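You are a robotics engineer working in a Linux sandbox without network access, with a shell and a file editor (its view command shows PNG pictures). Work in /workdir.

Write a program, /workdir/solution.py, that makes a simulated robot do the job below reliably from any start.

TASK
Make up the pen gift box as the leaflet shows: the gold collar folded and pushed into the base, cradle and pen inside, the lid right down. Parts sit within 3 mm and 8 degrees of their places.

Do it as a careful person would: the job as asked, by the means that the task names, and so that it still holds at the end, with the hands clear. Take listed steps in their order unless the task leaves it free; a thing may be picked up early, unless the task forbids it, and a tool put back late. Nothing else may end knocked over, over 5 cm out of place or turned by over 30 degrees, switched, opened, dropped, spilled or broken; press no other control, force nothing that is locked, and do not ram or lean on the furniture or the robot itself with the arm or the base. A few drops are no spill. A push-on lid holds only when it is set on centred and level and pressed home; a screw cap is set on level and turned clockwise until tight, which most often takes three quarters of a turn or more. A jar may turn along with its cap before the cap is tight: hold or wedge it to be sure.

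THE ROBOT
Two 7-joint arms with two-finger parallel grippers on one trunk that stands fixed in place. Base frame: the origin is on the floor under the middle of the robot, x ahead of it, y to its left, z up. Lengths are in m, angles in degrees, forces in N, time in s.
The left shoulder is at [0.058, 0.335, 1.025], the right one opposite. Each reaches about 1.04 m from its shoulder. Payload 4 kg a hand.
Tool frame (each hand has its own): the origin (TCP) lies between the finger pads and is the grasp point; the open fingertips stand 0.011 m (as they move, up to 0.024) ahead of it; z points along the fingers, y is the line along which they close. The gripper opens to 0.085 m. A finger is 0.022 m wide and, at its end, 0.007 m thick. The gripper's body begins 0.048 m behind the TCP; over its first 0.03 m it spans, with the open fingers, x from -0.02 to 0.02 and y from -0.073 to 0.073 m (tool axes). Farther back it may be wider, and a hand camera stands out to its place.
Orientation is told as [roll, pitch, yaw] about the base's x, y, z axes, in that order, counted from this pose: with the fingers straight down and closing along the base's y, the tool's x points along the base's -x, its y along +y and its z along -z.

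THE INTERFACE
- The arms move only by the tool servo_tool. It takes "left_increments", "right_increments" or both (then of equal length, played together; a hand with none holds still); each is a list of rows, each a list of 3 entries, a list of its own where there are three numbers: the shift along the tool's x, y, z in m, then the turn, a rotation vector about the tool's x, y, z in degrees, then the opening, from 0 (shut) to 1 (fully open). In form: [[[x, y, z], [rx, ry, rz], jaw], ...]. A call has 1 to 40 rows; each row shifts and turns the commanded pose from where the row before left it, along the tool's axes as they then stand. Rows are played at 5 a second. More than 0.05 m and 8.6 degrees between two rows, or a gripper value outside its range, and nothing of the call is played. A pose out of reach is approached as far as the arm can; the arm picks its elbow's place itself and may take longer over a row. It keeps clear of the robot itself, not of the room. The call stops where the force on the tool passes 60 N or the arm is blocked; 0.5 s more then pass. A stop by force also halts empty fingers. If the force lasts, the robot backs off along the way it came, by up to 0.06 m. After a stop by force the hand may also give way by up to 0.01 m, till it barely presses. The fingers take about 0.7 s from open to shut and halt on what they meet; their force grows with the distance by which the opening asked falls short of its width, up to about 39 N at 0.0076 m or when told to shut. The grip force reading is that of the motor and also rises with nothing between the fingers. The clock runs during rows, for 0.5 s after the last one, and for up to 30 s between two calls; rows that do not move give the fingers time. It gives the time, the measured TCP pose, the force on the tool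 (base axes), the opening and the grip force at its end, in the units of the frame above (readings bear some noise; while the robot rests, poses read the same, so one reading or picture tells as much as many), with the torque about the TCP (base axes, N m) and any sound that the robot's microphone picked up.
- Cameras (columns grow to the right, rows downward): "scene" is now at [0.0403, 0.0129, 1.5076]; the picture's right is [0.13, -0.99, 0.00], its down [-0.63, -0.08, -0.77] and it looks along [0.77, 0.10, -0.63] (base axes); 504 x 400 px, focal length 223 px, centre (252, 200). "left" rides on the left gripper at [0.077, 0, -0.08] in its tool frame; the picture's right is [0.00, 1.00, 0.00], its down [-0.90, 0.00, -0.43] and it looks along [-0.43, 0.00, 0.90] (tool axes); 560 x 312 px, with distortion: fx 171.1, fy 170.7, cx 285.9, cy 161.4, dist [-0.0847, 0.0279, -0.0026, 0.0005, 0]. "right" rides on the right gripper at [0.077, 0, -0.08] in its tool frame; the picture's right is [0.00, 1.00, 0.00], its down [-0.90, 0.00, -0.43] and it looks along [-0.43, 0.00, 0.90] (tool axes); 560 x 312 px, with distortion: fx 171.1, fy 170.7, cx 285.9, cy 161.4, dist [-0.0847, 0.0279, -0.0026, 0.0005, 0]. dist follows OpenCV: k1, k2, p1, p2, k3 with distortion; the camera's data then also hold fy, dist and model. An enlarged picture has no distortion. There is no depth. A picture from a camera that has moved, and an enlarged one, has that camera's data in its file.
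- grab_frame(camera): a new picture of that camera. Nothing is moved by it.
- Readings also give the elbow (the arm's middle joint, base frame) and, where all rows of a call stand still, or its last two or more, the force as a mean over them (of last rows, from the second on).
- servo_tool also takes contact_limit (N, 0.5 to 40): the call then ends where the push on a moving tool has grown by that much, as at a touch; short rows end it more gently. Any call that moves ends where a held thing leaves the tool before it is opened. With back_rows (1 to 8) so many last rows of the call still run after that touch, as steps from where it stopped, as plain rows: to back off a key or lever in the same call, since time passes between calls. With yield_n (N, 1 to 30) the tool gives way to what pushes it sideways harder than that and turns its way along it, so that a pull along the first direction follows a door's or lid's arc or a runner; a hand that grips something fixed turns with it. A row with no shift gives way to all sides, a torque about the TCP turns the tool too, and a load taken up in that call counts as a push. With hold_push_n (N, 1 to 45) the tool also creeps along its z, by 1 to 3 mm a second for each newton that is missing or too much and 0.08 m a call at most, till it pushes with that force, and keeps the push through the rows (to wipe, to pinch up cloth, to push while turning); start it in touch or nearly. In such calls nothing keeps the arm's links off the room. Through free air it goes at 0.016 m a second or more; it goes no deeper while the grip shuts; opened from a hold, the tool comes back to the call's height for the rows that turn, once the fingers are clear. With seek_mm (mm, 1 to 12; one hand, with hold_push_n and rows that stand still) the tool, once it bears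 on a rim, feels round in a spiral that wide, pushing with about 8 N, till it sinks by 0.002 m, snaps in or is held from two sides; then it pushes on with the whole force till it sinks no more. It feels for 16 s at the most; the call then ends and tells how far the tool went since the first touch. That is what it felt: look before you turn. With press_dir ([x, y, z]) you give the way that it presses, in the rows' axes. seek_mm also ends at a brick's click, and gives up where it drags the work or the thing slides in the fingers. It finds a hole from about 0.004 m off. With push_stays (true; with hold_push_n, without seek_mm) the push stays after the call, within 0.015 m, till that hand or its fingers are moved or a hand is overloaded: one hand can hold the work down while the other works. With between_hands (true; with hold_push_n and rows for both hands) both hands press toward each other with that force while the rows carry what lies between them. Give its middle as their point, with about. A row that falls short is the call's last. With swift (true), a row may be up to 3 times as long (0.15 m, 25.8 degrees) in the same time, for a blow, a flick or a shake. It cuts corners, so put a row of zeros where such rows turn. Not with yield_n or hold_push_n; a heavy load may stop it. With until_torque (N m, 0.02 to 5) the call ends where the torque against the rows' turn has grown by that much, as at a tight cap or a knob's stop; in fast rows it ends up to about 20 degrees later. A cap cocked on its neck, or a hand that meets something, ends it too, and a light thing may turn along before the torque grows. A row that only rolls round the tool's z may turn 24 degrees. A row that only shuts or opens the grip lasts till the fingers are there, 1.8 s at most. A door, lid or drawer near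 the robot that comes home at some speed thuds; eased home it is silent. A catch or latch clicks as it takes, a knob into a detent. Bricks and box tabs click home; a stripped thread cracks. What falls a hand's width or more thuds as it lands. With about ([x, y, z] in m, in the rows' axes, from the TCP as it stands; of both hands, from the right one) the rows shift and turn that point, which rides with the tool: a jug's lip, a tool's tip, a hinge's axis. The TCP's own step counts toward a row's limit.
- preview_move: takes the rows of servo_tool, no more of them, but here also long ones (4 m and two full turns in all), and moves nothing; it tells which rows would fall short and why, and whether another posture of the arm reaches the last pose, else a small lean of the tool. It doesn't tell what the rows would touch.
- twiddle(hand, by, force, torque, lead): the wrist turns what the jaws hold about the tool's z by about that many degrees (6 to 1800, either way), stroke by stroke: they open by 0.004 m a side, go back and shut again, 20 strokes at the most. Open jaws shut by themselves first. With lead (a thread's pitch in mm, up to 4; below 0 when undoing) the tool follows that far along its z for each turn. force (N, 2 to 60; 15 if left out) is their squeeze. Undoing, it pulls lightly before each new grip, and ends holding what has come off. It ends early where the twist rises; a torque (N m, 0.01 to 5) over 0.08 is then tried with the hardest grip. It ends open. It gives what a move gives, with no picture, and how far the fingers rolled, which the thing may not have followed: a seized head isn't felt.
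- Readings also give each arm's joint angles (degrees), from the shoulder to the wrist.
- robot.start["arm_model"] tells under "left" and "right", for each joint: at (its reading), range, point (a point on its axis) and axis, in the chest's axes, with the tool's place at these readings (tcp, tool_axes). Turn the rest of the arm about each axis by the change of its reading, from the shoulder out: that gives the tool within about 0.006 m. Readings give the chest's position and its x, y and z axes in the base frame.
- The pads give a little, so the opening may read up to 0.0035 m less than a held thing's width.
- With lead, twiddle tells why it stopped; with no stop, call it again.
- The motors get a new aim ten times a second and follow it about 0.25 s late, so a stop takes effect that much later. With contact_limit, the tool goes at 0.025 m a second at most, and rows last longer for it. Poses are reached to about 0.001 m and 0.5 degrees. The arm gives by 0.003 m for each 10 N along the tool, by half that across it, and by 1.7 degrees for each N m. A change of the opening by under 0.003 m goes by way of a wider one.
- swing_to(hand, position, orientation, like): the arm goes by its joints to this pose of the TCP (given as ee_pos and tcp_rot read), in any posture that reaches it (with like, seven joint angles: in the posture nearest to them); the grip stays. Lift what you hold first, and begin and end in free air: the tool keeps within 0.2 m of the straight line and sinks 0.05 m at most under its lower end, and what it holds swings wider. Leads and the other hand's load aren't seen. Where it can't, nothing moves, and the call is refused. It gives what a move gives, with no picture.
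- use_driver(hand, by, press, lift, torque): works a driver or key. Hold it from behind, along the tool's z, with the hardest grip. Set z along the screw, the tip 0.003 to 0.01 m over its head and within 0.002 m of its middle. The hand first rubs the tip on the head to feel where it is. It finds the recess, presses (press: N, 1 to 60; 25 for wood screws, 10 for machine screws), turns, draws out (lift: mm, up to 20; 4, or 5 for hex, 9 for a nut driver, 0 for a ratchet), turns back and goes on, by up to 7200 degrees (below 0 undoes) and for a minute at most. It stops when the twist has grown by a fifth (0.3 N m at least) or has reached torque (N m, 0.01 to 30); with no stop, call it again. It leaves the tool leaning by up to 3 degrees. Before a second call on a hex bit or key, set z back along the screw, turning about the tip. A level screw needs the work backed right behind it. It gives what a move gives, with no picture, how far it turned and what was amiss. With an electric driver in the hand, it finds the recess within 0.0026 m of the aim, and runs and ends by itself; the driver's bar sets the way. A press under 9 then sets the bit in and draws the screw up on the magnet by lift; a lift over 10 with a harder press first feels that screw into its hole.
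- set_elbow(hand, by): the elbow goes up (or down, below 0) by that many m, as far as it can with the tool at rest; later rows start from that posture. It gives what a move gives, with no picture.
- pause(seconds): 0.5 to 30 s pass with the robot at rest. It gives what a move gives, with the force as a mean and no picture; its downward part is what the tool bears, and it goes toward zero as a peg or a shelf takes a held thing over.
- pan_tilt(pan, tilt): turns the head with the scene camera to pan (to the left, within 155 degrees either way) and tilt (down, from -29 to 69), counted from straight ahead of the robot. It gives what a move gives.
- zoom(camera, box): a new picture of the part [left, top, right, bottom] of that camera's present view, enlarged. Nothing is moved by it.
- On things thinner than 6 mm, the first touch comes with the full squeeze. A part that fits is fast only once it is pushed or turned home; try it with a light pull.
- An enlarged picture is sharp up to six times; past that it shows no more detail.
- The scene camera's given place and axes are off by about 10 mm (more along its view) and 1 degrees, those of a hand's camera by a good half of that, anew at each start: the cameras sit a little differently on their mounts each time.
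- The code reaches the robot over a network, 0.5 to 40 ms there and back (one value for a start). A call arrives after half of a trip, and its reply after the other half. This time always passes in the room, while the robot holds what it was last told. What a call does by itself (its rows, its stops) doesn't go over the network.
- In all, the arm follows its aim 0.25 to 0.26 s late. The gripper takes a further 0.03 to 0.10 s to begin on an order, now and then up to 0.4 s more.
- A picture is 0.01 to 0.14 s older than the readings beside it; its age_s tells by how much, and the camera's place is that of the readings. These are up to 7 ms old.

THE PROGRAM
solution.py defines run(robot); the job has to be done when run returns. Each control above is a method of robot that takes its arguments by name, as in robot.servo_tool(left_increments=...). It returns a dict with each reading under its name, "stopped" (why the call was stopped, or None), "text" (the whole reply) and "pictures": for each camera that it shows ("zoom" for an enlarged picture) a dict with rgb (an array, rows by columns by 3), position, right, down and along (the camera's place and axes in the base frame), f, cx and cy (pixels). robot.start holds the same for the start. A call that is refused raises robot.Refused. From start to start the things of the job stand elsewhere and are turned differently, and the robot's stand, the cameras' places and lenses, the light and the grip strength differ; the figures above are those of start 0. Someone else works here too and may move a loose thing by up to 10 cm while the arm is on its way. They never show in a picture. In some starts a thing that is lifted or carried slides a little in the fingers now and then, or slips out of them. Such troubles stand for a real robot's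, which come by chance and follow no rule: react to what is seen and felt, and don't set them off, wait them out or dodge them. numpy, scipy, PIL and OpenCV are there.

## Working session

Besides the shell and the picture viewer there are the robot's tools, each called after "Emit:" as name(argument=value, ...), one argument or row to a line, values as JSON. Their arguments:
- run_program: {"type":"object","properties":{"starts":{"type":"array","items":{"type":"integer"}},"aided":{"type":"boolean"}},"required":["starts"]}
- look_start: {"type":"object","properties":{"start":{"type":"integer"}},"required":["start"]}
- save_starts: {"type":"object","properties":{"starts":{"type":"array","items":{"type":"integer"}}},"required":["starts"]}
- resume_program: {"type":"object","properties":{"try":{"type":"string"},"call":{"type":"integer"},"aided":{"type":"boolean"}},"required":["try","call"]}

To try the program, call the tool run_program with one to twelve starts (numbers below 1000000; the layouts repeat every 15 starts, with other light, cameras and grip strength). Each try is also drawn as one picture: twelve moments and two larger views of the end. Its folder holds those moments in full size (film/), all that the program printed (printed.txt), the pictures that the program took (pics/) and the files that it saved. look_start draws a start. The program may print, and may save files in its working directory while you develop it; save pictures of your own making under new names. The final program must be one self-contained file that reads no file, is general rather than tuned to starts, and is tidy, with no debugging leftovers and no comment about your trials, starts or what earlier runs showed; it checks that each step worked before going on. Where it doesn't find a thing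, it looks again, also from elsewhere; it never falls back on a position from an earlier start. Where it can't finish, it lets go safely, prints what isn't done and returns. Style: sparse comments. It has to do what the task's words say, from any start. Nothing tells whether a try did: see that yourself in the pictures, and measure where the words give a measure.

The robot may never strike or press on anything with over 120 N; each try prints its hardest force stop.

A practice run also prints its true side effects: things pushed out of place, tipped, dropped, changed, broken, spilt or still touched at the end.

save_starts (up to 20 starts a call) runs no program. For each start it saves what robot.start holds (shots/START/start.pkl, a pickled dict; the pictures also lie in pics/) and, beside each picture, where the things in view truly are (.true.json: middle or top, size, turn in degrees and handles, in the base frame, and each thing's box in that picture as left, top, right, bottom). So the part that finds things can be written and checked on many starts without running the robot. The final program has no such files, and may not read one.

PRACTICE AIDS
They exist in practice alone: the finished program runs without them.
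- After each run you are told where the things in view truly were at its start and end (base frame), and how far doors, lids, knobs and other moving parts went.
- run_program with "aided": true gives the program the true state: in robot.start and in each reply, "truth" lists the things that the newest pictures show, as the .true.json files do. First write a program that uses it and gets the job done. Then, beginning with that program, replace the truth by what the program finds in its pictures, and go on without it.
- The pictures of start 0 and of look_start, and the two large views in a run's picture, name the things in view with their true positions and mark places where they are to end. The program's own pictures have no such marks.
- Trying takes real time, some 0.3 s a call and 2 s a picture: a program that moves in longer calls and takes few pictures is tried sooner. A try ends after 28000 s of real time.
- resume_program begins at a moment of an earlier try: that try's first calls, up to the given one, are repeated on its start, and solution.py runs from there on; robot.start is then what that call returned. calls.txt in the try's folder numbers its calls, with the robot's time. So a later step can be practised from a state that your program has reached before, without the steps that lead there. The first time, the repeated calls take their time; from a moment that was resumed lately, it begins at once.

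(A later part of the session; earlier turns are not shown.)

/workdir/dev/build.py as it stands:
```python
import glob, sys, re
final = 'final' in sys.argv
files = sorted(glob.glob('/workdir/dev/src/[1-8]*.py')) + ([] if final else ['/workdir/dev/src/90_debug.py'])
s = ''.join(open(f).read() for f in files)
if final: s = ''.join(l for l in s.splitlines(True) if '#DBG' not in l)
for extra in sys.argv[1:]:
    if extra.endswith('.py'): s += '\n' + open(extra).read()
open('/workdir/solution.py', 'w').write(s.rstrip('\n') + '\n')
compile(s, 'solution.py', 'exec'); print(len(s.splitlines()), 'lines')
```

Emit:
run_program(
  starts=[2,4,1,9,3,6],
  aided=true,
)

```text
start 2: the program ran to its end; ended at 404 s after 279 calls; force stops 0; side effects: none; picture: runs/053_start2/film.png
truly, at the start (base frame, m): pen box base middle [0.856, 0.149, 0.752], turned 171.0 degrees; gold card collar middle [0.664, 0.11, 0.753], turned -88.0 degrees; velvet pen cradle middle [0.762, 0.315, 0.751], turned -126.0 degrees; lacquer pen middle [0.657, -0.12, 0.746], turned -118.0 degrees; pen box lid middle [0.848, -0.008, 0.75], turned 45.0 degrees; gold card collar left wall middle [0.661, 0.209, 0.753], turned to -0.0 degrees (shut 90.0, open 0.0); gold card collar front wall middle [0.623, 0.109, 0.753], turned to -0.0 degrees (shut 90.0, open 0.0); gold card collar back wall middle [0.706, 0.112, 0.753], turned to -0.0 degrees (shut 90.0, open 0.0); gold card collar right wall middle [0.668, 0.012, 0.753], turned to -0.0 degrees (shut 90.0, open 0.0); pen rest middle [0.7, -0.15, 0.745], turned -90.0 degrees
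truly, at the end (base frame, m): pen box base middle [0.611, -0.3, 0.752], turned 90.0 degrees; gold card collar middle [0.611, -0.301, 0.744], turned -90.0 degrees; velvet pen cradle middle [0.762, 0.315, 0.751], turned -126.0 degrees; lacquer pen middle [0.657, -0.12, 0.746], turned -118.0 degrees; pen box lid middle [0.848, -0.008, 0.75], turned 45.0 degrees; gold card collar right wall middle [0.611, -0.383, 0.76], turned to 89.9 degrees (shut 90.0, open 0.0); gold card collar front wall middle [0.585, -0.301, 0.76], turned to 89.6 degrees (shut 90.0, open 0.0); gold card collar back wall middle [0.637, -0.301, 0.76], turned to 86.3 degrees (shut 90.0, open 0.0); gold card collar left wall middle [0.61, -0.217, 0.76], turned to 86.7 degrees (shut 90.0, open 0.0)
truly, parts that move: gold card collar left wall turns from 90 (shut) to 0 (open) degrees: -0 at the start, -5.9 to 87.8 on the way, 86.7 at the end; gold card collar front wall turns from 90 (shut) to 0 (open) degrees: -0 at the start, -3.3 to 89.8 on the way, 89.6 at the end; gold card collar back wall turns from 90 (shut) to 0 (open) degrees: -0 at the start, -0 to 86.3 on the way, 86.3 at the end; gold card collar right wall turns from 90 (shut) to 0 (open) degrees: -0 at the start, -5.5 to 97.3 on the way, 89.9 at the end
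collar: the collar does not lie still
The gift box is made up.

start 4: the program ran to its end; ended at 392 s after 276 calls; force stops 0; side effects: none; picture: runs/053_start4/film.png
truly, at the start (base frame, m): pen box base middle [0.816, 0.15, 0.752], turned -13.0 degrees; gold card collar middle [0.65, 0.148, 0.753], turned -86.0 degrees; velvet pen cradle middle [0.737, 0.35, 0.751], turned -135.0 degrees; lacquer pen middle [0.628, -0.245, 0.746], turned -38.0 degrees; pen box lid middle [0.781, -0.044, 0.75], turned 50.0 degrees; pen rest middle [0.63, -0.132, 0.745], turned -104.0 degrees; gold card collar left wall middle [0.642, 0.246, 0.753], turned to -0.0 degrees (shut 90.0, open 0.0); gold card collar front wall middle [0.608, 0.144, 0.753], turned to -0.0 degrees (shut 90.0, open 0.0); gold card collar back wall middle [0.691, 0.151, 0.753], turned to -0.0 degrees (shut 90.0, open 0.0); gold card collar right wall middle [0.657, 0.049, 0.753], turned to -0.0 degrees (shut 90.0, open 0.0)
truly, at the end (base frame, m): pen box base middle [0.565, -0.075, 0.752], turned -90.0 degrees; gold card collar middle [0.565, -0.075, 0.744], turned -90.0 degrees; velvet pen cradle middle [0.737, 0.35, 0.751], turned -135.0 degrees; lacquer pen middle [0.628, -0.245, 0.746], turned -38.0 degrees; pen box lid middle [0.781, -0.044, 0.75], turned 50.0 degrees; gold card collar right wall middle [0.566, -0.157, 0.76], turned to 89.3 degrees (shut 90.0, open 0.0)
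truly, parts that move: gold card collar left wall turns from 90 (shut) to 0 (open) degrees: -0 at the start, -3.6 to 95.2 on the way, 87.4 at the end; gold card collar front wall turns from 90 (shut) to 0 (open) degrees: -0 at the start, -0 to 88.8 on the way, 88.8 at the end; gold card collar back wall turns from 90 (shut) to 0 (open) degrees: -0 at the start, -0 to 87 on the way, 87 at the end; gold card collar right wall turns from 90 (shut) to 0 (open) degrees: -0 at the start, -4.6 to 89.3 on the way, 89.3 at the end
collar: stopped in row 1 (right hand): the held thing left the tool; the commanded pose is now the measured one
The gift box is made up.

start 1: the program ran to its end; ended at 398 s after 277 calls; force stops 0; side effects: none; picture: runs/053_start1/film.png
truly, at the start (base frame, m): pen box base middle [0.817, 0.106, 0.752], turned 122.0 degrees; gold card collar middle [0.658, 0.16, 0.753], turned -80.0 degrees; velvet pen cradle middle [0.771, 0.315, 0.751], turned -175.0 degrees; lacquer pen middle [0.764, -0.237, 0.746], turned -12.0 degrees; pen box lid middle [0.715, -0.032, 0.75], turned 177.0 degrees; pen rest middle [0.65, -0.2, 0.745], turned -90.0 degrees; gold card collar left wall middle [0.641, 0.258, 0.753], turned to -0.0 degrees (shut 90.0, open 0.0); gold card collar front wall middle [0.617, 0.153, 0.753], turned to -0.0 degrees (shut 90.0, open 0.0); gold card collar back wall middle [0.699, 0.168, 0.753], turned to -0.0 degrees (shut 90.0, open 0.0); gold card collar right wall middle [0.675, 0.063, 0.753], turned to -0.0 degrees (shut 90.0, open 0.0)
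truly, at the end (base frame, m): pen box base middle [0.582, -0.09, 0.752], turned 90.0 degrees; gold card collar middle [0.582, -0.09, 0.744], turned -90.0 degrees; velvet pen cradle middle [0.771, 0.315, 0.751], turned -175.0 degrees; lacquer pen middle [0.764, -0.237, 0.746], turned -12.0 degrees; pen box lid middle [0.715, -0.032, 0.75], turned 177.0 degrees; gold card collar right wall middle [0.583, -0.173, 0.76], turned to 89.0 degrees (shut 90.0, open 0.0); pen rest middle [0.65, -0.2, 0.745], turned -90.0 degrees
truly, parts that move: gold card collar left wall turns from 90 (shut) to 0 (open) degrees: -0 at the start, -5.7 to 96.5 on the way, 87.6 at the end; gold card collar front wall turns from 90 (shut) to 0 (open) degrees: -0 at the start, -0 to 88.7 on the way, 88.7 at the end; gold card collar back wall turns from 90 (shut) to 0 (open) degrees: -0 at the start, -0.8 to 88.5 on the way, 87.3 at the end; gold card collar right wall turns from 90 (shut) to 0 (open) degrees: -0 at the start, -4.7 to 89.9 on the way, 89 at the end
collar: stopped in row 6 (right hand): the held thing left the tool; the commanded pose is now the measured one
The gift box is made up.

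start 9: the program ran to its end; ended at 376 s after 261 calls; force stops 0; side effects: none; picture: runs/053_start9/film.png
truly, at the start (base frame, m): pen box base middle [0.82, -0.001, 0.752], turned 59.0 degrees; gold card collar middle [0.665, 0.096, 0.753], turned -103.0 degrees; velvet pen cradle middle [0.786, 0.313, 0.751], turned 30.0 degrees; lacquer pen middle [0.609, -0.125, 0.75], turned -170.0 degrees; pen box lid middle [0.781, -0.239, 0.75], turned 72.0 degrees; pen rest middle [0.635, -0.108, 0.745], turned -91.0 degrees; gold card collar front wall middle [0.624, 0.106, 0.753], turned to -0.0 degrees (shut 90.0, open 0.0); gold card collar left wall middle [0.688, 0.192, 0.753], turned to -0.0 degrees (shut 90.0, open 0.0); gold card collar right wall middle [0.642, 0.0, 0.753], turned to -0.0 degrees (shut 90.0, open 0.0); gold card collar back wall middle [0.706, 0.086, 0.753], turned to -0.0 degrees (shut 90.0, open 0.0)
truly, at the end (base frame, m): pen box base middle [0.572, -0.254, 0.752], turned 90.0 degrees; gold card collar middle [0.572, -0.254, 0.744], turned -90.0 degrees; velvet pen cradle middle [0.786, 0.313, 0.751], turned 30.0 degrees; lacquer pen middle [0.609, -0.125, 0.75], turned -170.0 degrees; pen box lid middle [0.781, -0.239, 0.75], turned 72.0 degrees; gold card collar right wall middle [0.572, -0.337, 0.76], turned to 89.2 degrees (shut 90.0, open 0.0); gold card collar front wall middle [0.546, -0.254, 0.76], turned to 89.5 degrees (shut 90.0, open 0.0); gold card collar back wall middle [0.598, -0.254, 0.76], turned to 86.4 degrees (shut 90.0, open 0.0); gold card collar left wall middle [0.572, -0.171, 0.76], turned to 87.4 degrees (shut 90.0, open 0.0)
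truly, parts that move: gold card collar front wall turns from 90 (shut) to 0 (open) degrees: -0 at the start, -0.5 to 89.7 on the way, 89.5 at the end; gold card collar left wall turns from 90 (shut) to 0 (open) degrees: -0 at the start, -4.5 to 87.4 on the way, 87.4 at the end; gold card collar right wall turns from 90 (shut) to 0 (open) degrees: -0 at the start, -4 to 102.1 on the way, 89.2 at the end; gold card collar back wall turns from 90 (shut) to 0 (open) degrees: -0 at the start, -1.6 to 86.4 on the way, 86.4 at the end
The gift box is made up.

start 3: the program ran to its end; ended at 363 s after 251 calls; force stops 0; side effects: none; picture: runs/053_start3/film.png
truly, at the start (base frame, m): pen box base middle [0.832, 0.013, 0.752], turned 120.0 degrees; gold card collar middle [0.684, -0.04, 0.753], turned -106.0 degrees; velvet pen cradle middle [0.768, 0.297, 0.751], turned 122.0 degrees; lacquer pen middle [0.568, -0.2, 0.751], turned -85.0 degrees; pen box lid middle [0.787, -0.297, 0.75], turned 130.0 degrees; pen rest middle [0.568, -0.2, 0.745], turned -85.0 degrees; gold card collar right wall middle [0.656, -0.135, 0.753], turned to -0.0 degrees (shut 90.0, open 0.0); gold card collar front wall middle [0.644, -0.028, 0.753], turned to -0.0 degrees (shut 90.0, open 0.0); gold card collar left wall middle [0.711, 0.055, 0.753], turned to -0.0 degrees (shut 90.0, open 0.0); gold card collar back wall middle [0.724, -0.052, 0.753], turned to -0.0 degrees (shut 90.0, open 0.0)
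truly, at the end (base frame, m): pen box base middle [0.584, 0.27, 0.752], turned 75.0 degrees; gold card collar middle [0.584, 0.27, 0.744], turned -105.0 degrees; velvet pen cradle middle [0.768, 0.297, 0.751], turned 122.0 degrees; lacquer pen middle [0.568, -0.2, 0.751], turned -85.0 degrees; pen box lid middle [0.787, -0.297, 0.75], turned 130.0 degrees; gold card collar left wall middle [0.605, 0.35, 0.76], turned to 88.0 degrees (shut 90.0, open 0.0); gold card collar front wall middle [0.559, 0.277, 0.76], turned to 88.0 degrees (shut 90.0, open 0.0); gold card collar back wall middle [0.609, 0.264, 0.76], turned to 87.9 degrees (shut 90.0, open 0.0); gold card collar right wall middle [0.563, 0.19, 0.76], turned to 88.6 degrees (shut 90.0, open 0.0); pen rest middle [0.568, -0.2, 0.745], turned -85.0 degrees
truly, parts that move: gold card collar right wall turns from 90 (shut) to 0 (open) degrees: -0 at the start, -4 to 100.7 on the way, 88.6 at the end; gold card collar front wall turns from 90 (shut) to 0 (open) degrees: -0 at the start, -0.1 to 89.4 on the way, 88 at the end; gold card collar left wall turns from 90 (shut) to 0 (open) degrees: -0 at the start, -4.4 to 88 on the way, 88 at the end; gold card collar back wall turns from 90 (shut) to 0 (open) degrees: -0 at the start, -0 to 87.9 on the way, 87.9 at the end
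The gift box is made up.

start 6: the program ran to its end; ended at 367 s after 245 calls; force stops 0; side effects: none; picture: runs/053_start6/film.png
truly, at the start (base frame, m): pen box base middle [0.826, 0.268, 0.752], turned -91.0 degrees; gold card collar middle [0.607, 0.186, 0.753], turned -80.0 degrees; velvet pen cradle middle [0.702, 0.377, 0.751], turned -85.0 degrees; lacquer pen middle [0.584, -0.06, 0.746], turned -105.0 degrees; pen box lid middle [0.726, 0.076, 0.75], turned -84.0 degrees; pen rest middle [0.65, -0.1, 0.745], turned -90.0 degrees; gold card collar right wall middle [0.623, 0.089, 0.753], turned to -0.0 degrees (shut 90.0, open 0.0); gold card collar left wall middle [0.59, 0.284, 0.753], turned to -0.0 degrees (shut 90.0, open 0.0); gold card collar front wall middle [0.565, 0.179, 0.753], turned to -0.0 degrees (shut 90.0, open 0.0); gold card collar back wall middle [0.648, 0.194, 0.753], turned to -0.0 degrees (shut 90.0, open 0.0)
truly, at the end (base frame, m): pen box base middle [0.565, -0.241, 0.752], turned -90.0 degrees; gold card collar middle [0.565, -0.241, 0.744], turned -90.0 degrees; velvet pen cradle middle [0.702, 0.377, 0.751], turned -85.0 degrees; lacquer pen middle [0.584, -0.06, 0.746], turned -105.0 degrees; pen box lid middle [0.726, 0.076, 0.75], turned -84.0 degrees; gold card collar right wall middle [0.565, -0.324, 0.76], turned to 88.0 degrees (shut 90.0, open 0.0); gold card collar front wall middle [0.539, -0.241, 0.76], turned to 89.2 degrees (shut 90.0, open 0.0); gold card collar back wall middle [0.591, -0.241, 0.76], turned to 86.7 degrees (shut 90.0, open 0.0); gold card collar left wall middle [0.565, -0.158, 0.76], turned to 88.7 degrees (shut 90.0, open 0.0); wooden block middle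 [0.607, 0.186, 0.746], turned -80.0 degrees
truly, parts that move: gold card collar right wall turns from 90 (shut) to 0 (open) degrees: -0 at the start, -4.8 to 88.3 on the way, 88 at the end; gold card collar left wall turns from 90 (shut) to 0 (open) degrees: -0 at the start, -3.6 to 99.8 on the way, 88.7 at the end; gold card collar front wall turns from 90 (shut) to 0 (open) degrees: -0 at the start, -0 to 89.5 on the way, 89.2 at the end; gold card collar back wall turns from 90 (shut) to 0 (open) degrees: -0 at the start, -0.3 to 86.7 on the way, 86.7 at the end
The gift box is made up.
```

```bash
cd /workdir; for s in 4 1 9 3 6; do echo "-- $s"; sed -n '/displaced collar/,$p' runs/053_start$s/log.txt | grep "edge grip\|grasp .* collar\|SLIDE\|SETBACK\|collar held" | head -7 | cut -c1-175; done; echo; sed -n '/displaced collar/,/SETBACK/p' runs/053_start2/log.txt | grep "collar  \(left\|right\)\|SETBACK" | cut -c1-190 | tail -14
```

```text
-- 4
[140 207s] edge grip -0.1466 None right True 0.1297 [ 19.6    0.   -53.84]
[147 215s] grasp right collar width 0.0473 force 30.5 [-1.  -1.6  5.3] [ 0.56 -0.03  0.01]
[149 218s] SLIDE gold card collar [85.6 -0.7 62.1] -> [ 23.8  -0.6 128. ] tilt 6 z 0.753 w 0.0405 take_blank>take_blank>rise>move
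[150 219s] SETBACK stopped in row 1 (right hand): the held thing left the tool; the commanded pose is now the measured one at work:1755 > collar_step:1618 > fold_collar:1581 >
[162 237s] edge grip 0.9388 None left True 1.6718 [ 19.6   -0.   -53.84]
[167 247s] grasp left collar width 0.0478 force 31.4 [-2.4  1.2  8.3] [ 0.56  0.47 -0.09]
[173 255s] #33 collar held left [601.    1.5 881.6] tilt [0.4 0.6] [-1.6  3.2 -2.7  0.1] m [0.96] err [-1.  -0.5  0.4] yaw -0.2 walls {'l': -4, 'f': 0, 'b': 1, 'r': 1} t1
-- 1
[144 216s] edge grip -0.087 None right True 0.2305 [ 19.6    0.   -53.84]
[150 224s] grasp right collar width 0.0472 force 20.6 [-1.  -0.8  5.8] [0.38 0.02 0.46]
[153 229s] SLIDE gold card collar [85.2 -0.1 61.6] -> [ 82.1 -13.9 189.4] tilt 9 z 0.758 w 0.0398 _run_code>collar_step>fold_collar>travel
[153 229s] SETBACK stopped in row 6 (right hand): the held thing left the tool; the commanded pose is now the measured one at work:1755 > collar_step:1618 > fold_collar:1581 >
[165 247s] edge grip 15.3217 support left True 8.9429 [ 19.6   -0.   -53.84]
[173 257s] grasp left collar width 0.0477 force 27.0 [-0.5  0.3  7.5] [0.31 0.12 0.16]
[179 266s] #32 collar held left [598.7   1.  878.1] tilt [5.2 0. ] [-0.  -2.6 -4.   0. ] m [0.92] err [-0.3 -0.1  0.8] yaw -0.3 walls {'l': -4, 'f': 0, 'b': 0, 'r': -1} t5
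-- 9
[145 219s] edge grip -0.3464 None right True 0.0544 [ 19.6    0.   -53.84]
[153 230s] grasp right collar width 0.0471 force 21.5 [-0.7  0.1  6.2] [-0.17  0.42  0.75]
[159 238s] #27 collar held right [599.4  -0.1 879.9] tilt [ 3.4 -0.1] [-1.5 -1.2 -3.8 -0.3] m [0.99] err [-0.6 -1.   1.6] yaw 0.1 walls {'f': 0, 'l': 0, 'r': -4, 'b': 0} t4
[163 241s] #28 collar held right [600.5   0.2 883.2] tilt [-0.1 -0.1] [-2.1 -0.7 -4.2 -0.3] m [1.] err [ 0.5 -0.8  1. ] yaw 0.2 walls {'f': 0, 'l': 0, 'r': -4, 'b': 0} t0
[175 259s] #29 collar held right [601.2  -0.1 883.4] tilt [-0.3  0.2] [-1.9 53.4 -3.7 -0.3] m [0.99] err [ 0.2 -0.1  1.2] yaw 0.7 walls {'f': 53, 'l': -1, 'r': -3, 'b': 0} t0
[186 278s] #30 collar held right [600.9   0.4 883.3] tilt [-0.4  0.1] [53.1 53.6 -3.  -0.3] m [1.] err [-0.1 -0.7  0.1] yaw -0.0 walls {'f': 53, 'l': -1, 'r': -3, 'b': 53} t0
[197 290s] #31 collar held right [600.7   0.9 878.8] tilt [-4.9  0.3] [54.2 53.1 -3.1  3.2] m [0.96] err [-0.3 -0.1  1.6] yaw 0.0 walls {'f': 53, 'l': -4, 'r': -1, 'b': 53} t5
-- 3
[144 217s] edge grip -0.3201 None right True 0.0761 [ 19.6    0.   -53.84]
[152 228s] grasp right collar width 0.0468 force 24.9 [-0.9  0.6  5.4] [0.54 0.24 1.27]
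[158 236s] #27 collar held right [599.9  -0.1 881.7] tilt [3.3 0. ] [-0.7 -0.7 -3.3 -0.1] m [0.96] err [-0.1 -0.   0.5] yaw -0.2 walls {'r': -4, 'f': 0, 'l': 0, 'b': 0} t3
[162 239s] #28 collar held right [600.    0.4 882.8] tilt [ 0.1 -0.1] [-0.4 -0.3 -3.5 -0.1] m [0.96] err [0.  0.4 0.6] yaw -0.1 walls {'r': -4, 'f': 0, 'l': 0, 'b': 0} t0
[174 256s] #29 collar held right [600.    0.7 882.8] tilt [ 0.1 -0. ] [ 0.2 53.9 -3.1 -0.1] m [0.96] err [-0.   0.7  0.6] yaw -0.1 walls {'r': -4, 'f': 53, 'l': -1, 'b': 0} t0
[183 273s] #30 collar held right [599.5   0.5 883.8] tilt [-0.1 -0.4] [52.2 54.2 -2.6 -0.1] m [0.93] err [0.5 0.5 0.5] yaw 0.1 walls {'r': -3, 'f': 53, 'l': -1, 'b': 53} t0
[191 283s] #31 collar held right [599.6   0.3 877.9] tilt [-4.3 -1. ] [53.2 52.2 -3.4  3.2] m [0.93] err [ 0.7 -0.8  0.7] yaw 0.2 walls {'r': -1, 'f': 53, 'l': -4, 'b': 53} t4
-- 6
[140 218s] edge grip -0.9926 None left False 0.1559 [  0.    0.  -57.3]
[144 228s] grasp left collar width 0.0471 force 12.6 [ 0.1 -0.5  0. ] [-0.05 -1.15  0.09]
[150 237s] #25 collar held left [600.7  -2.1 887.2] tilt [ 3.5 -0.1] [ 0.4 -0.4 -3.  -0.1] m [0.93] err [-0.3 -1.1  0.9] yaw 0.5 walls {'r': 0, 'l': -4, 'f': 0, 'b': 0} t4
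[154 240s] #26 collar held left [599.5   1.5 892.5] tilt [ 0.2 -0. ] [ 0.8 -0.3 -3.4 -0.1] m [0.95] err [-0.5 -0.5  0.2] yaw -0.1 walls {'r': 0, 'l': -4, 'f': 0, 'b': 0} t0
[164 256s] #27 collar held left [599.4   0.7 893.1] tilt [-0.1  0.1] [53.6 -0.2 -3.3 -0.1] m [0.97] err [-0.6 -1.3  0.9] yaw -0.1 walls {'r': -1, 'l': -3, 'f': 53, 'b': 0} t0
[176 274s] #28 collar held left [599.3   0.9 893.2] tilt [-0.2  0.1] [53.9 53.1 -3.1 -0.1] m [0.94] err [-0.7 -1.1  1. ] yaw -0.1 walls {'r': -1, 'l': -3, 'f': 53, 'b': 53} t0
[184 286s] #29 collar held left [599.6   0.7 885.9] tilt [-5. -0.] [53.1 52.8 -2.5  3.4] m [0.95] err [-0.4 -1.2  0.7] yaw -0.1 walls {'r': -5, 'l': -1, 'f': 53, 'b': 53} t5

[139 211s] #23 collar  right [616.4 109.5 749.6] tilt [ 0.3 -0.4] [-10.    9.3   0.   -1.3] m [0.65] err [ 1.4 -0.5  1.4] yaw -0.2 walls {'l': 0, 'f': 0, 'b': 0, 'r': 0}
[142 215s] #24 collar  right [618.6 113.  759.6] tilt [ 0.5 -1.5] [-11.3  11.7   0.   -3. ] m [0.5  0.75] err [ 3.6  3.  11.3] yaw -0.3 walls {'l': 0, 'f': 0, 'b': 0, 'r': 0}
[143 215s] #25 collar  right [620.3 113.1 758.3] tilt [ 0.7 -5.6] [ 0.1  0.7  0.  -1.2] m [0.8] err [ 5.2  3.1 10. ] yaw -0.3 walls {'l': 0, 'f': 0, 'b': 0, 'r': 0}
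[146 221s] #26 collar  right [620.8 114.1 763.7] tilt [ 0.7 -5.5] [ 1.1  1.1  0.  -2.8] m [0.79] err [ 5.7  4.1 15.5] yaw -0.2 walls {'l': 0, 'f': 0, 'b': 0, 'r': 0}
[149 225s] #27 collar  right [617.9 113.6 762.9] tilt [ 0.5 -5.6] [-11.3   7.3   0.   -8.2] m [0.56 0.81] err [ 2.9  3.6 14.6] yaw -0.2 walls {'l': 0, 'f': 0, 'b': 0, 'r': 0}
[150 225s] #28 collar  right [621.  113.9 759.3] tilt [-0.7  4.7] [ 0.7  0.  -0.8  0. ] m [0.81] err [ 5.9  3.8 11. ] yaw -0.3 walls {'l': 0, 'f': 0, 'b': 0, 'r': 0}
[153 231s] #29 collar  right [621.  114.6 764. ] tilt [-0.6  4.6] [ 1.   0.8 -2.1  0. ] m [0.77] err [ 6.   4.6 15.7] yaw -0.2 walls {'l': 0, 'f': 0, 'b': 0, 'r': 0}
[156 234s] #30 collar  right [617.9 113.8 762.3] tilt [-0.5  4.8] [ 10.2 -11.9  -6.5   0. ] m [0.57 0.85] err [ 2.9  3.8 14. ] yaw -0.2 walls {'l': 0, 'f': 0, 'b': 0, 'r': 0}
[157 234s] #31 collar  right [619.8 113.6 760. ] tilt [ 0.6 -7.8] [ 0.5  0.2  0.  -0.8] m [0.8] err [ 4.7  3.6 11.7] yaw -0.2 walls {'l': 0, 'f': 0, 'b': 0, 'r': 0}
[160 241s] #32 collar  right [620.5 113.8 763.9] tilt [ 0.5 -7.8] [ 3.3  1.7  0.  -6. ] m [0.81] err [ 5.4  3.8 15.7] yaw -0.2 walls {'l': 0, 'f': 0, 'b': 0, 'r': 0}
[160 241s] SETBACK the collar does not lie still at work:1755 > collar_step:1618 > fold_collar:1578 > take_blank:1878 > take_blank:1394
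```

```bash
cd /workdir; python3 dev/build.py; cp -r dev/src /tmp/src_053
```

```text
1852 lines
```

Emit:
run_program(
  starts=[45,54,55,56,57,58,59,60,61,62,63,64],
  aided=true,
)

```text
start 45: the program ran to its end; ended at 513 s after 393 calls; force stops 0; side effects: none; picture: runs/054_start45/film.png
truly, at the start (base frame, m): pen box base middle [0.802, 0.118, 0.752], turned 177.0 degrees; gold card collar middle [0.627, 0.102, 0.753], turned -102.0 degrees; velvet pen cradle middle [0.744, 0.383, 0.751], turned 143.0 degrees; lacquer pen middle [0.565, -0.086, 0.746], turned 129.0 degrees; pen box lid middle [0.849, -0.25, 0.75], turned 36.0 degrees; gold card collar front wall middle [0.586, 0.111, 0.753], turned to -0.0 degrees (shut 90.0, open 0.0); pen rest middle [0.65, -0.2, 0.745], turned -90.0 degrees; gold card collar left wall middle [0.648, 0.198, 0.753], turned to -0.0 degrees (shut 90.0, open 0.0); gold card collar right wall middle [0.605, 0.006, 0.753], turned to -0.0 degrees (shut 90.0, open 0.0); gold card collar back wall middle [0.668, 0.093, 0.753], turned to -0.0 degrees (shut 90.0, open 0.0)
truly, at the end (base frame, m): pen box base middle [0.709, -0.014, 0.752], turned 89.0 degrees; gold card collar middle [0.709, -0.013, 0.744], turned -91.0 degrees; velvet pen cradle middle [0.709, -0.013, 0.755], turned 89.0 degrees; lacquer pen middle [0.709, -0.014, 0.767], turned 89.0 degrees; pen box lid middle [0.708, -0.014, 0.774], turned 89.0 degrees; pen rest middle [0.65, -0.2, 0.745], turned -90.0 degrees
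truly, parts that move: gold card collar front wall turns from 90 (shut) to 0 (open) degrees: -0 at the start, -0 to 90 on the way, 88.1 at the end; gold card collar left wall turns from 90 (shut) to 0 (open) degrees: -0 at the start, -4.3 to 91.4 on the way, 91.2 at the end; gold card collar right wall turns from 90 (shut) to 0 (open) degrees: -0 at the start, -4 to 100.1 on the way, 87.3 at the end; gold card collar back wall turns from 90 (shut) to 0 (open) degrees: -0 at the start, -0.9 to 90 on the way, 89.8 at the end
The gift box is made up.

start 54: the program ran to its end; ended at 458 s after 353 calls; force stops 0; side effects: none; picture: runs/054_start54/film.png
truly, at the start (base frame, m): pen box base middle [0.82, -0.001, 0.752], turned 59.0 degrees; gold card collar middle [0.665, 0.096, 0.753], turned -103.0 degrees; velvet pen cradle middle [0.786, 0.313, 0.751], turned 30.0 degrees; lacquer pen middle [0.609, -0.125, 0.75], turned -170.0 degrees; pen box lid middle [0.781, -0.239, 0.75], turned 72.0 degrees; gold card collar front wall middle [0.624, 0.106, 0.753], turned to -0.0 degrees (shut 90.0, open 0.0); gold card collar left wall middle [0.688, 0.192, 0.753], turned to -0.0 degrees (shut 90.0, open 0.0); pen rest middle [0.635, -0.108, 0.745], turned -91.0 degrees; gold card collar back wall middle [0.706, 0.086, 0.753], turned to -0.0 degrees (shut 90.0, open 0.0); gold card collar right wall middle [0.642, 0.0, 0.753], turned to -0.0 degrees (shut 90.0, open 0.0)
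truly, at the end (base frame, m): pen box base middle [0.585, 0.242, 0.752], turned 75.0 degrees; gold card collar middle [0.586, 0.242, 0.744], turned -105.0 degrees; velvet pen cradle middle [0.586, 0.242, 0.755], turned -105.0 degrees; lacquer pen middle [0.586, 0.242, 0.767], turned 75.0 degrees; pen box lid middle [0.586, 0.242, 0.774], turned 75.0 degrees; gold card collar left wall middle [0.607, 0.322, 0.76], turned to 89.9 degrees (shut 90.0, open 0.0); gold card collar front wall middle [0.561, 0.249, 0.76], turned to 88.9 degrees (shut 90.0, open 0.0); gold card collar back wall middle [0.61, 0.236, 0.76], turned to 89.0 degrees (shut 90.0, open 0.0); gold card collar right wall middle [0.565, 0.162, 0.76], turned to 88.2 degrees (shut 90.0, open 0.0)
truly, parts that move: gold card collar front wall turns from 90 (shut) to 0 (open) degrees: -0 at the start, -0 to 89.6 on the way, 88.9 at the end; gold card collar left wall turns from 90 (shut) to 0 (open) degrees: -0 at the start, -4.4 to 90.2 on the way, 89.9 at the end; gold card collar back wall turns from 90 (shut) to 0 (open) degrees: -0 at the start, -0.3 to 89.8 on the way, 89 at the end; gold card collar right wall turns from 90 (shut) to 0 (open) degrees: -0 at the start, -4.2 to 100.4 on the way, 88.2 at the end
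The gift box is made up.

start 55: the program ran to its end; ended at 471 s after 364 calls; force stops 0; side effects: none; picture: runs/054_start55/film.png
truly, at the start (base frame, m): pen box base middle [0.839, 0.035, 0.752], turned 93.0 degrees; gold card collar middle [0.667, 0.004, 0.753], turned -80.0 degrees; velvet pen cradle middle [0.628, 0.212, 0.751], turned 38.0 degrees; lacquer pen middle [0.608, -0.293, 0.746], turned -47.0 degrees; pen box lid middle [0.788, -0.258, 0.75], turned 150.0 degrees; gold card collar left wall middle [0.65, 0.101, 0.753], turned to -0.0 degrees (shut 90.0, open 0.0); pen rest middle [0.65, -0.2, 0.745], turned -90.0 degrees; gold card collar right wall middle [0.685, -0.093, 0.753], turned to -0.0 degrees (shut 90.0, open 0.0); gold card collar front wall middle [0.626, -0.004, 0.753], turned to -0.0 degrees (shut 90.0, open 0.0); gold card collar back wall middle [0.708, 0.011, 0.753], turned to -0.0 degrees (shut 90.0, open 0.0)
truly, at the end (base frame, m): pen box base middle [0.573, -0.135, 0.752], turned 90.0 degrees; gold card collar middle [0.573, -0.135, 0.744], turned -90.0 degrees; velvet pen cradle middle [0.574, -0.135, 0.755], turned 89.0 degrees; lacquer pen middle [0.574, -0.134, 0.767], turned 89.0 degrees; pen box lid middle [0.573, -0.135, 0.774], turned -90.0 degrees; gold card collar right wall middle [0.574, -0.217, 0.76], turned to 89.0 degrees (shut 90.0, open 0.0); pen rest middle [0.65, -0.2, 0.745], turned -90.0 degrees; gold card collar front wall middle [0.548, -0.135, 0.76], turned to 88.4 degrees (shut 90.0, open 0.0)
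truly, parts that move: gold card collar left wall turns from 90 (shut) to 0 (open) degrees: -0 at the start, -3.7 to 99.9 on the way, 89.2 at the end; gold card collar right wall turns from 90 (shut) to 0 (open) degrees: -0 at the start, -4.4 to 90.6 on the way, 89 at the end; gold card collar front wall turns from 90 (shut) to 0 (open) degrees: -0 at the start, -0 to 89.3 on the way, 88.4 at the end; gold card collar back wall turns from 90 (shut) to 0 (open) degrees: -0 at the start, -0 to 90.1 on the way, 89.6 at the end
collar: stopped in row 7 (left hand): the held thing left the tool; the commanded pose is now the measured one
The gift box is made up.

start 56: the program ran to its end; ended at 466 s after 364 calls; force stops 0; side effects: none; picture: runs/054_start56/film.png
truly, at the start (base frame, m): pen box base middle [0.81, 0.165, 0.752], turned 12.0 degrees; gold card collar middle [0.626, 0.116, 0.753], turned -110.0 degrees; velvet pen cradle middle [0.741, 0.269, 0.751], turned -179.0 degrees; lacquer pen middle [0.623, -0.018, 0.746], turned 10.0 degrees; pen box lid middle [0.759, -0.014, 0.75], turned 76.0 degrees; gold card collar right wall middle [0.593, 0.023, 0.753], turned to -0.0 degrees (shut 90.0, open 0.0); pen rest middle [0.65, -0.15, 0.745], turned -90.0 degrees; gold card collar front wall middle [0.587, 0.13, 0.753], turned to -0.0 degrees (shut 90.0, open 0.0); gold card collar back wall middle [0.665, 0.102, 0.753], turned to -0.0 degrees (shut 90.0, open 0.0); gold card collar left wall middle [0.659, 0.209, 0.753], turned to -0.0 degrees (shut 90.0, open 0.0)
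truly, at the end (base frame, m): pen box base middle [0.573, -0.209, 0.752], turned -90.0 degrees; gold card collar middle [0.573, -0.209, 0.744], turned -90.0 degrees; velvet pen cradle middle [0.573, -0.209, 0.755], turned 91.0 degrees; lacquer pen middle [0.573, -0.21, 0.767], turned 91.0 degrees; pen box lid middle [0.574, -0.209, 0.774], turned 90.0 degrees; gold card collar right wall middle [0.574, -0.291, 0.76], turned to 88.3 degrees (shut 90.0, open 0.0); gold card collar front wall middle [0.548, -0.209, 0.76], turned to 89.8 degrees (shut 90.0, open 0.0); gold card collar back wall middle [0.599, -0.209, 0.76], turned to 88.1 degrees (shut 90.0, open 0.0)
truly, parts that move: gold card collar right wall turns from 90 (shut) to 0 (open) degrees: -0 at the start, -3.7 to 99.1 on the way, 88.3 at the end; gold card collar front wall turns from 90 (shut) to 0 (open) degrees: -0 at the start, -0 to 90.6 on the way, 89.8 at the end; gold card collar back wall turns from 90 (shut) to 0 (open) degrees: -0 at the start, -0.3 to 88.9 on the way, 88.1 at the end; gold card collar left wall turns from 90 (shut) to 0 (open) degrees: -0 at the start, -4.7 to 91.2 on the way, 89.9 at the end
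The gift box is made up.

start 57: the program ran to its end; ended at 485 s after 375 calls; force stops 0; side effects: none; picture: runs/054_start57/film.png
truly, at the start (base frame, m): pen box base middle [0.816, -0.023, 0.752], turned 159.0 degrees; gold card collar middle [0.604, 0.068, 0.753], turned -83.0 degrees; velvet pen cradle middle [0.82, 0.154, 0.751], turned -38.0 degrees; lacquer pen middle [0.592, -0.17, 0.749], turned 154.0 degrees; pen box lid middle [0.758, -0.244, 0.75], turned -67.0 degrees; gold card collar left wall middle [0.593, 0.166, 0.753], turned to -0.0 degrees (shut 90.0, open 0.0); gold card collar front wall middle [0.563, 0.063, 0.753], turned to -0.0 degrees (shut 90.0, open 0.0); pen rest middle [0.629, -0.181, 0.745], turned -102.0 degrees; gold card collar back wall middle [0.646, 0.073, 0.753], turned to -0.0 degrees (shut 90.0, open 0.0); gold card collar right wall middle [0.616, -0.03, 0.753], turned to -0.0 degrees (shut 90.0, open 0.0)
truly, at the end (base frame, m): pen box base middle [0.699, -0.03, 0.752], turned 89.0 degrees; gold card collar middle [0.699, -0.031, 0.744], turned -91.0 degrees; velvet pen cradle middle [0.7, -0.03, 0.755], turned -90.0 degrees; lacquer pen middle [0.7, -0.03, 0.767], turned 90.0 degrees; pen box lid middle [0.7, -0.03, 0.774], turned 89.0 degrees; pen rest middle [0.629, -0.181, 0.745], turned -103.0 degrees
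truly, parts that move: gold card collar left wall turns from 90 (shut) to 0 (open) degrees: -0 at the start, -3.8 to 95.8 on the way, 88.3 at the end; gold card collar front wall turns from 90 (shut) to 0 (open) degrees: -0 at the start, -0 to 90 on the way, 89.2 at the end; gold card collar back wall turns from 90 (shut) to 0 (open) degrees: -0 at the start, -0.5 to 90.7 on the way, 88.8 at the end; gold card collar right wall turns from 90 (shut) to 0 (open) degrees: -0 at the start, -4.8 to 90.3 on the way, 89.9 at the end
The gift box is made up.

start 58: the program ran to its end; ended at 460 s after 349 calls; force stops 0; side effects: none; picture: runs/054_start58/film.png
truly, at the start (base frame, m): pen box base middle [0.833, 0.131, 0.752], turned -118.0 degrees; gold card collar middle [0.613, 0.1, 0.753], turned -70.0 degrees; velvet pen cradle middle [0.68, 0.367, 0.751], turned 81.0 degrees; lacquer pen middle [0.578, -0.132, 0.746], turned -141.0 degrees; pen box lid middle [0.784, -0.208, 0.75], turned -95.0 degrees; gold card collar left wall middle [0.579, 0.192, 0.753], turned to -0.0 degrees (shut 90.0, open 0.0); gold card collar front wall middle [0.574, 0.085, 0.753], turned to -0.0 degrees (shut 90.0, open 0.0); gold card collar back wall middle [0.652, 0.114, 0.753], turned to -0.0 degrees (shut 90.0, open 0.0); pen rest middle [0.65, -0.15, 0.745], turned -90.0 degrees; gold card collar right wall middle [0.648, 0.007, 0.753], turned to -0.0 degrees (shut 90.0, open 0.0)
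truly, at the end (base frame, m): pen box base middle [0.603, -0.271, 0.752], turned -60.0 degrees; gold card collar middle [0.603, -0.271, 0.744], turned -60.0 degrees; velvet pen cradle middle [0.603, -0.271, 0.755], turned -59.0 degrees; lacquer pen middle [0.603, -0.271, 0.767], turned -59.0 degrees; pen box lid middle [0.603, -0.271, 0.774], turned -60.0 degrees; gold card collar right wall middle [0.644, -0.342, 0.76], turned to 89.1 degrees (shut 90.0, open 0.0); gold card collar front wall middle [0.581, -0.284, 0.76], turned to 89.1 degrees (shut 90.0, open 0.0); gold card collar back wall middle [0.625, -0.258, 0.76], turned to 88.9 degrees (shut 90.0, open 0.0); gold card collar left wall middle [0.561, -0.2, 0.76], turned to 89.0 degrees (shut 90.0, open 0.0)
truly, parts that move: gold card collar left wall turns from 90 (shut) to 0 (open) degrees: -0 at the start, -3.7 to 96.8 on the way, 89 at the end; gold card collar front wall turns from 90 (shut) to 0 (open) degrees: -0 at the start, -0 to 89.9 on the way, 89.1 at the end; gold card collar back wall turns from 90 (shut) to 0 (open) degrees: -0 at the start, -0.2 to 89.4 on the way, 88.9 at the end; gold card collar right wall turns from 90 (shut) to 0 (open) degrees: -0 at the start, -4.8 to 89.3 on the way, 89.1 at the end
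The gift box is made up.

start 59: the program ran to its end; ended at 467 s after 349 calls; force stops 0; side effects: none; picture: runs/054_start59/film.png
truly, at the start (base frame, m): pen box base middle [0.801, -0.074, 0.752], turned 57.0 degrees; gold card collar middle [0.603, -0.003, 0.753], turned -103.0 degrees; velvet pen cradle middle [0.758, 0.21, 0.751], turned 52.0 degrees; lacquer pen middle [0.592, -0.154, 0.746], turned 13.0 degrees; pen box lid middle [0.872, -0.271, 0.75], turned 23.0 degrees; gold card collar left wall middle [0.625, 0.093, 0.753], turned to -0.0 degrees (shut 90.0, open 0.0); pen rest middle [0.65, -0.25, 0.745], turned -90.0 degrees; gold card collar front wall middle [0.562, 0.006, 0.753], turned to -0.0 degrees (shut 90.0, open 0.0); gold card collar right wall middle [0.58, -0.1, 0.753], turned to -0.0 degrees (shut 90.0, open 0.0); gold card collar back wall middle [0.643, -0.013, 0.753], turned to -0.0 degrees (shut 90.0, open 0.0)
truly, at the end (base frame, m): pen box base middle [0.574, 0.223, 0.752], turned 90.0 degrees; gold card collar middle [0.575, 0.224, 0.744], turned -90.0 degrees; velvet pen cradle middle [0.574, 0.223, 0.755], turned -90.0 degrees; lacquer pen middle [0.574, 0.224, 0.767], turned -90.0 degrees; pen box lid middle [0.574, 0.222, 0.774], turned 90.0 degrees; gold card collar left wall middle [0.575, 0.305, 0.76], turned to 91.9 degrees (shut 90.0, open 0.0); gold card collar front wall middle [0.549, 0.224, 0.76], turned to 89.0 degrees (shut 90.0, open 0.0); gold card collar back wall middle [0.6, 0.223, 0.76], turned to 89.0 degrees (shut 90.0, open 0.0); pen rest middle [0.65, -0.25, 0.745], turned -90.0 degrees; gold card collar right wall middle [0.574, 0.14, 0.76], turned to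 86.9 degrees (shut 90.0, open 0.0)
truly, parts that move: gold card collar left wall turns from 90 (shut) to 0 (open) degrees: -0 at the start, -4.6 to 92 on the way, 91.9 at the end; gold card collar front wall turns from 90 (shut) to 0 (open) degrees: -0 at the start, -0 to 89.3 on the way, 89 at the end; gold card collar right wall turns from 90 (shut) to 0 (open) degrees: -0 at the start, -4 to 96.3 on the way, 86.9 at the end; gold card collar back wall turns from 90 (shut) to 0 (open) degrees: -0 at the start, -0.6 to 89.9 on the way, 89 at the end
The gift box is made up.

start 60: the program ran to its end; ended at 495 s after 394 calls; force stops 0; side effects: none; picture: runs/054_start60/film.png
truly, at the start (base frame, m): pen box base middle [0.802, 0.118, 0.752], turned 177.0 degrees; gold card collar middle [0.627, 0.102, 0.753], turned -102.0 degrees; velvet pen cradle middle [0.744, 0.383, 0.751], turned 143.0 degrees; lacquer pen middle [0.565, -0.086, 0.746], turned 129.0 degrees; pen box lid middle [0.849, -0.25, 0.75], turned 36.0 degrees; gold card collar left wall middle [0.648, 0.198, 0.753], turned to -0.0 degrees (shut 90.0, open 0.0); gold card collar front wall middle [0.586, 0.111, 0.753], turned to -0.0 degrees (shut 90.0, open 0.0); gold card collar right wall middle [0.605, 0.006, 0.753], turned to -0.0 degrees (shut 90.0, open 0.0); gold card collar back wall middle [0.668, 0.093, 0.753], turned to -0.0 degrees (shut 90.0, open 0.0); pen rest middle [0.65, -0.2, 0.745], turned -90.0 degrees
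truly, at the end (base frame, m): pen box base middle [0.571, -0.254, 0.752], turned 89.0 degrees; gold card collar middle [0.571, -0.254, 0.744], turned -91.0 degrees; velvet pen cradle middle [0.571, -0.255, 0.755], turned 89.0 degrees; lacquer pen middle [0.571, -0.255, 0.767], turned -91.0 degrees; pen box lid middle [0.571, -0.253, 0.774], turned 89.0 degrees; gold card collar right wall middle [0.57, -0.336, 0.76], turned to 89.9 degrees (shut 90.0, open 0.0); gold card collar front wall middle [0.545, -0.254, 0.76], turned to 88.5 degrees (shut 90.0, open 0.0); gold card collar back wall middle [0.596, -0.254, 0.76], turned to 89.5 degrees (shut 90.0, open 0.0); gold card collar left wall middle [0.572, -0.171, 0.76], turned to 88.2 degrees (shut 90.0, open 0.0); pen rest middle [0.65, -0.2, 0.745], turned -90.0 degrees
truly, parts that move: gold card collar left wall turns from 90 (shut) to 0 (open) degrees: -0 at the start, -4.5 to 89 on the way, 88.2 at the end; gold card collar front wall turns from 90 (shut) to 0 (open) degrees: -0 at the start, -0 to 89.9 on the way, 88.5 at the end; gold card collar right wall turns from 90 (shut) to 0 (open) degrees: -0 at the start, -3.9 to 94.6 on the way, 89.9 at the end; gold card collar back wall turns from 90 (shut) to 0 (open) degrees: -0 at the start, -1.5 to 89.9 on the way, 89.5 at the end
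collar: stopped in row 5 (right hand): the held thing left the tool; the commanded pose is now the measured one
The gift box is made up.

start 61: the program ran to its end; ended at 461 s after 366 calls; force stops 0; side effects: none; picture: runs/054_start61/film.png
truly, at the start (base frame, m): pen box base middle [0.817, 0.106, 0.752], turned 122.0 degrees; gold card collar middle [0.658, 0.16, 0.753], turned -80.0 degrees; velvet pen cradle middle [0.771, 0.315, 0.751], turned -175.0 degrees; lacquer pen middle [0.764, -0.237, 0.746], turned -12.0 degrees; pen box lid middle [0.715, -0.032, 0.75], turned 177.0 degrees; gold card collar left wall middle [0.641, 0.258, 0.753], turned to -0.0 degrees (shut 90.0, open 0.0); gold card collar front wall middle [0.617, 0.153, 0.753], turned to -0.0 degrees (shut 90.0, open 0.0); gold card collar back wall middle [0.699, 0.168, 0.753], turned to -0.0 degrees (shut 90.0, open 0.0); gold card collar right wall middle [0.675, 0.063, 0.753], turned to -0.0 degrees (shut 90.0, open 0.0); pen rest middle [0.65, -0.2, 0.745], turned -90.0 degrees
truly, at the end (base frame, m): pen box base middle [0.574, -0.077, 0.752], turned 91.0 degrees; gold card collar middle [0.574, -0.077, 0.744], turned -89.0 degrees; velvet pen cradle middle [0.575, -0.077, 0.755], turned 91.0 degrees; lacquer pen middle [0.575, -0.077, 0.767], turned 91.0 degrees; pen box lid middle [0.574, -0.076, 0.774], turned 91.0 degrees; gold card collar right wall middle [0.575, -0.159, 0.76], turned to 91.9 degrees (shut 90.0, open 0.0); pen rest middle [0.65, -0.2, 0.745], turned -90.0 degrees
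truly, parts that move: gold card collar left wall turns from 90 (shut) to 0 (open) degrees: -0 at the start, -3.7 to 100.6 on the way, 87 at the end; gold card collar front wall turns from 90 (shut) to 0 (open) degrees: -0 at the start, -0 to 89.4 on the way, 89 at the end; gold card collar back wall turns from 90 (shut) to 0 (open) degrees: -0 at the start, -0.4 to 89.1 on the way, 89 at the end; gold card collar right wall turns from 90 (shut) to 0 (open) degrees: -0 at the start, -4.3 to 92.1 on the way, 91.9 at the end
The gift box is made up.

start 62: the program ran to its end; ended at 493 s after 387 calls; force stops 0; side effects: none; picture: runs/054_start62/film.png
truly, at the start (base frame, m): pen box base middle [0.856, 0.149, 0.752], turned 171.0 degrees; gold card collar middle [0.664, 0.11, 0.753], turned -88.0 degrees; velvet pen cradle middle [0.762, 0.315, 0.751], turned -126.0 degrees; lacquer pen middle [0.657, -0.12, 0.746], turned -118.0 degrees; pen box lid middle [0.848, -0.008, 0.75], turned 45.0 degrees; gold card collar left wall middle [0.661, 0.209, 0.753], turned to -0.0 degrees (shut 90.0, open 0.0); gold card collar right wall middle [0.668, 0.012, 0.753], turned to -0.0 degrees (shut 90.0, open 0.0); pen rest middle [0.7, -0.15, 0.745], turned -90.0 degrees; gold card collar front wall middle [0.623, 0.109, 0.753], turned to -0.0 degrees (shut 90.0, open 0.0); gold card collar back wall middle [0.706, 0.112, 0.753], turned to -0.0 degrees (shut 90.0, open 0.0)
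truly, at the end (base frame, m): pen box base middle [0.6, 0.0, 0.752], turned 90.0 degrees; gold card collar middle [0.601, 0.001, 0.744], turned -90.0 degrees; velvet pen cradle middle [0.601, 0.001, 0.755], turned 89.0 degrees; lacquer pen middle [0.601, 0.001, 0.767], turned -91.0 degrees; pen box lid middle [0.6, 0.0, 0.774], turned 90.0 degrees
truly, parts that move: gold card collar left wall turns from 90 (shut) to 0 (open) degrees: -0 at the start, -4.5 to 95.3 on the way, 89.6 at the end; gold card collar right wall turns from 90 (shut) to 0 (open) degrees: -0 at the start, -4.9 to 88.6 on the way, 88.5 at the end; gold card collar front wall turns from 90 (shut) to 0 (open) degrees: -0 at the start, -0 to 89 on the way, 88.7 at the end; gold card collar back wall turns from 90 (shut) to 0 (open) degrees: -0 at the start, -0.5 to 89.6 on the way, 89.3 at the end
The gift box is made up.

start 63: the program ran to its end; ended at 471 s after 360 calls; force stops 0; side effects: none; picture: runs/054_start63/film.png
truly, at the start (base frame, m): pen box base middle [0.832, 0.013, 0.752], turned 120.0 degrees; gold card collar middle [0.684, -0.04, 0.753], turned -106.0 degrees; velvet pen cradle middle [0.768, 0.297, 0.751], turned 122.0 degrees; lacquer pen middle [0.568, -0.2, 0.751], turned -85.0 degrees; pen box lid middle [0.787, -0.297, 0.75], turned 130.0 degrees; pen rest middle [0.568, -0.2, 0.745], turned -85.0 degrees; gold card collar left wall middle [0.711, 0.055, 0.753], turned to -0.0 degrees (shut 90.0, open 0.0); gold card collar front wall middle [0.644, -0.028, 0.753], turned to -0.0 degrees (shut 90.0, open 0.0); gold card collar right wall middle [0.656, -0.135, 0.753], turned to -0.0 degrees (shut 90.0, open 0.0); gold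 card collar back wall middle [0.724, -0.052, 0.753], turned to -0.0 degrees (shut 90.0, open 0.0)
truly, at the end (base frame, m): pen box base middle [0.589, 0.063, 0.752], turned 75.0 degrees; gold card collar middle [0.59, 0.064, 0.744], turned -105.0 degrees; velvet pen cradle middle [0.59, 0.064, 0.755], turned 76.0 degrees; lacquer pen middle [0.59, 0.065, 0.767], turned -104.0 degrees; pen box lid middle [0.589, 0.063, 0.774], turned -105.0 degrees; pen rest middle [0.568, -0.201, 0.745], turned -85.0 degrees
truly, parts that move: gold card collar left wall turns from 90 (shut) to 0 (open) degrees: -0 at the start, -4.7 to 92.1 on the way, 91.8 at the end; gold card collar front wall turns from 90 (shut) to 0 (open) degrees: -0 at the start, -0 to 89.5 on the way, 88.3 at the end; gold card collar right wall turns from 90 (shut) to 0 (open) degrees: -0 at the start, -4.1 to 100.3 on the way, 86.9 at the end; gold card collar back wall turns from 90 (shut) to 0 (open) degrees: -0 at the start, -0.9 to 90.3 on the way, 89.6 at the end
The gift box is made up.

start 64: the program ran to its end; ended at 452 s after 348 calls; force stops 0; side effects: none; picture: runs/054_start64/film.png
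truly, at the start (base frame, m): pen box base middle [0.816, 0.15, 0.752], turned -13.0 degrees; gold card collar middle [0.649, 0.148, 0.753], turned -86.0 degrees; velvet pen cradle middle [0.737, 0.351, 0.751], turned -135.0 degrees; lacquer pen middle [0.628, -0.245, 0.746], turned -38.0 degrees; pen box lid middle [0.781, -0.043, 0.75], turned 50.0 degrees; gold card collar left wall middle [0.642, 0.246, 0.753], turned to -0.0 degrees (shut 90.0, open 0.0); gold card collar front wall middle [0.608, 0.145, 0.753], turned to -0.0 degrees (shut 90.0, open 0.0); pen rest middle [0.63, -0.131, 0.745], turned -104.0 degrees; gold card collar back wall middle [0.691, 0.151, 0.753], turned to -0.0 degrees (shut 90.0, open 0.0); gold card collar right wall middle [0.657, 0.049, 0.753], turned to -0.0 degrees (shut 90.0, open 0.0)
truly, at the end (base frame, m): pen box base middle [0.564, -0.031, 0.752], turned -90.0 degrees; gold card collar middle [0.564, -0.031, 0.744], turned -90.0 degrees; velvet pen cradle middle [0.565, -0.031, 0.755], turned 90.0 degrees; lacquer pen middle [0.565, -0.03, 0.767], turned 90.0 degrees; pen box lid middle [0.564, -0.031, 0.774], turned 90.0 degrees
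truly, parts that move: gold card collar left wall turns from 90 (shut) to 0 (open) degrees: -0 at the start, -3.7 to 100.6 on the way, 89.4 at the end; gold card collar front wall turns from 90 (shut) to 0 (open) degrees: -0 at the start, -0 to 89.4 on the way, 88.7 at the end; gold card collar back wall turns from 90 (shut) to 0 (open) degrees: -0 at the start, -0 to 90.6 on the way, 89.3 at the end; gold card collar right wall turns from 90 (shut) to 0 (open) degrees: -0 at the start, -4.6 to 90 on the way, 88.8 at the end
The gift box is made up.
```

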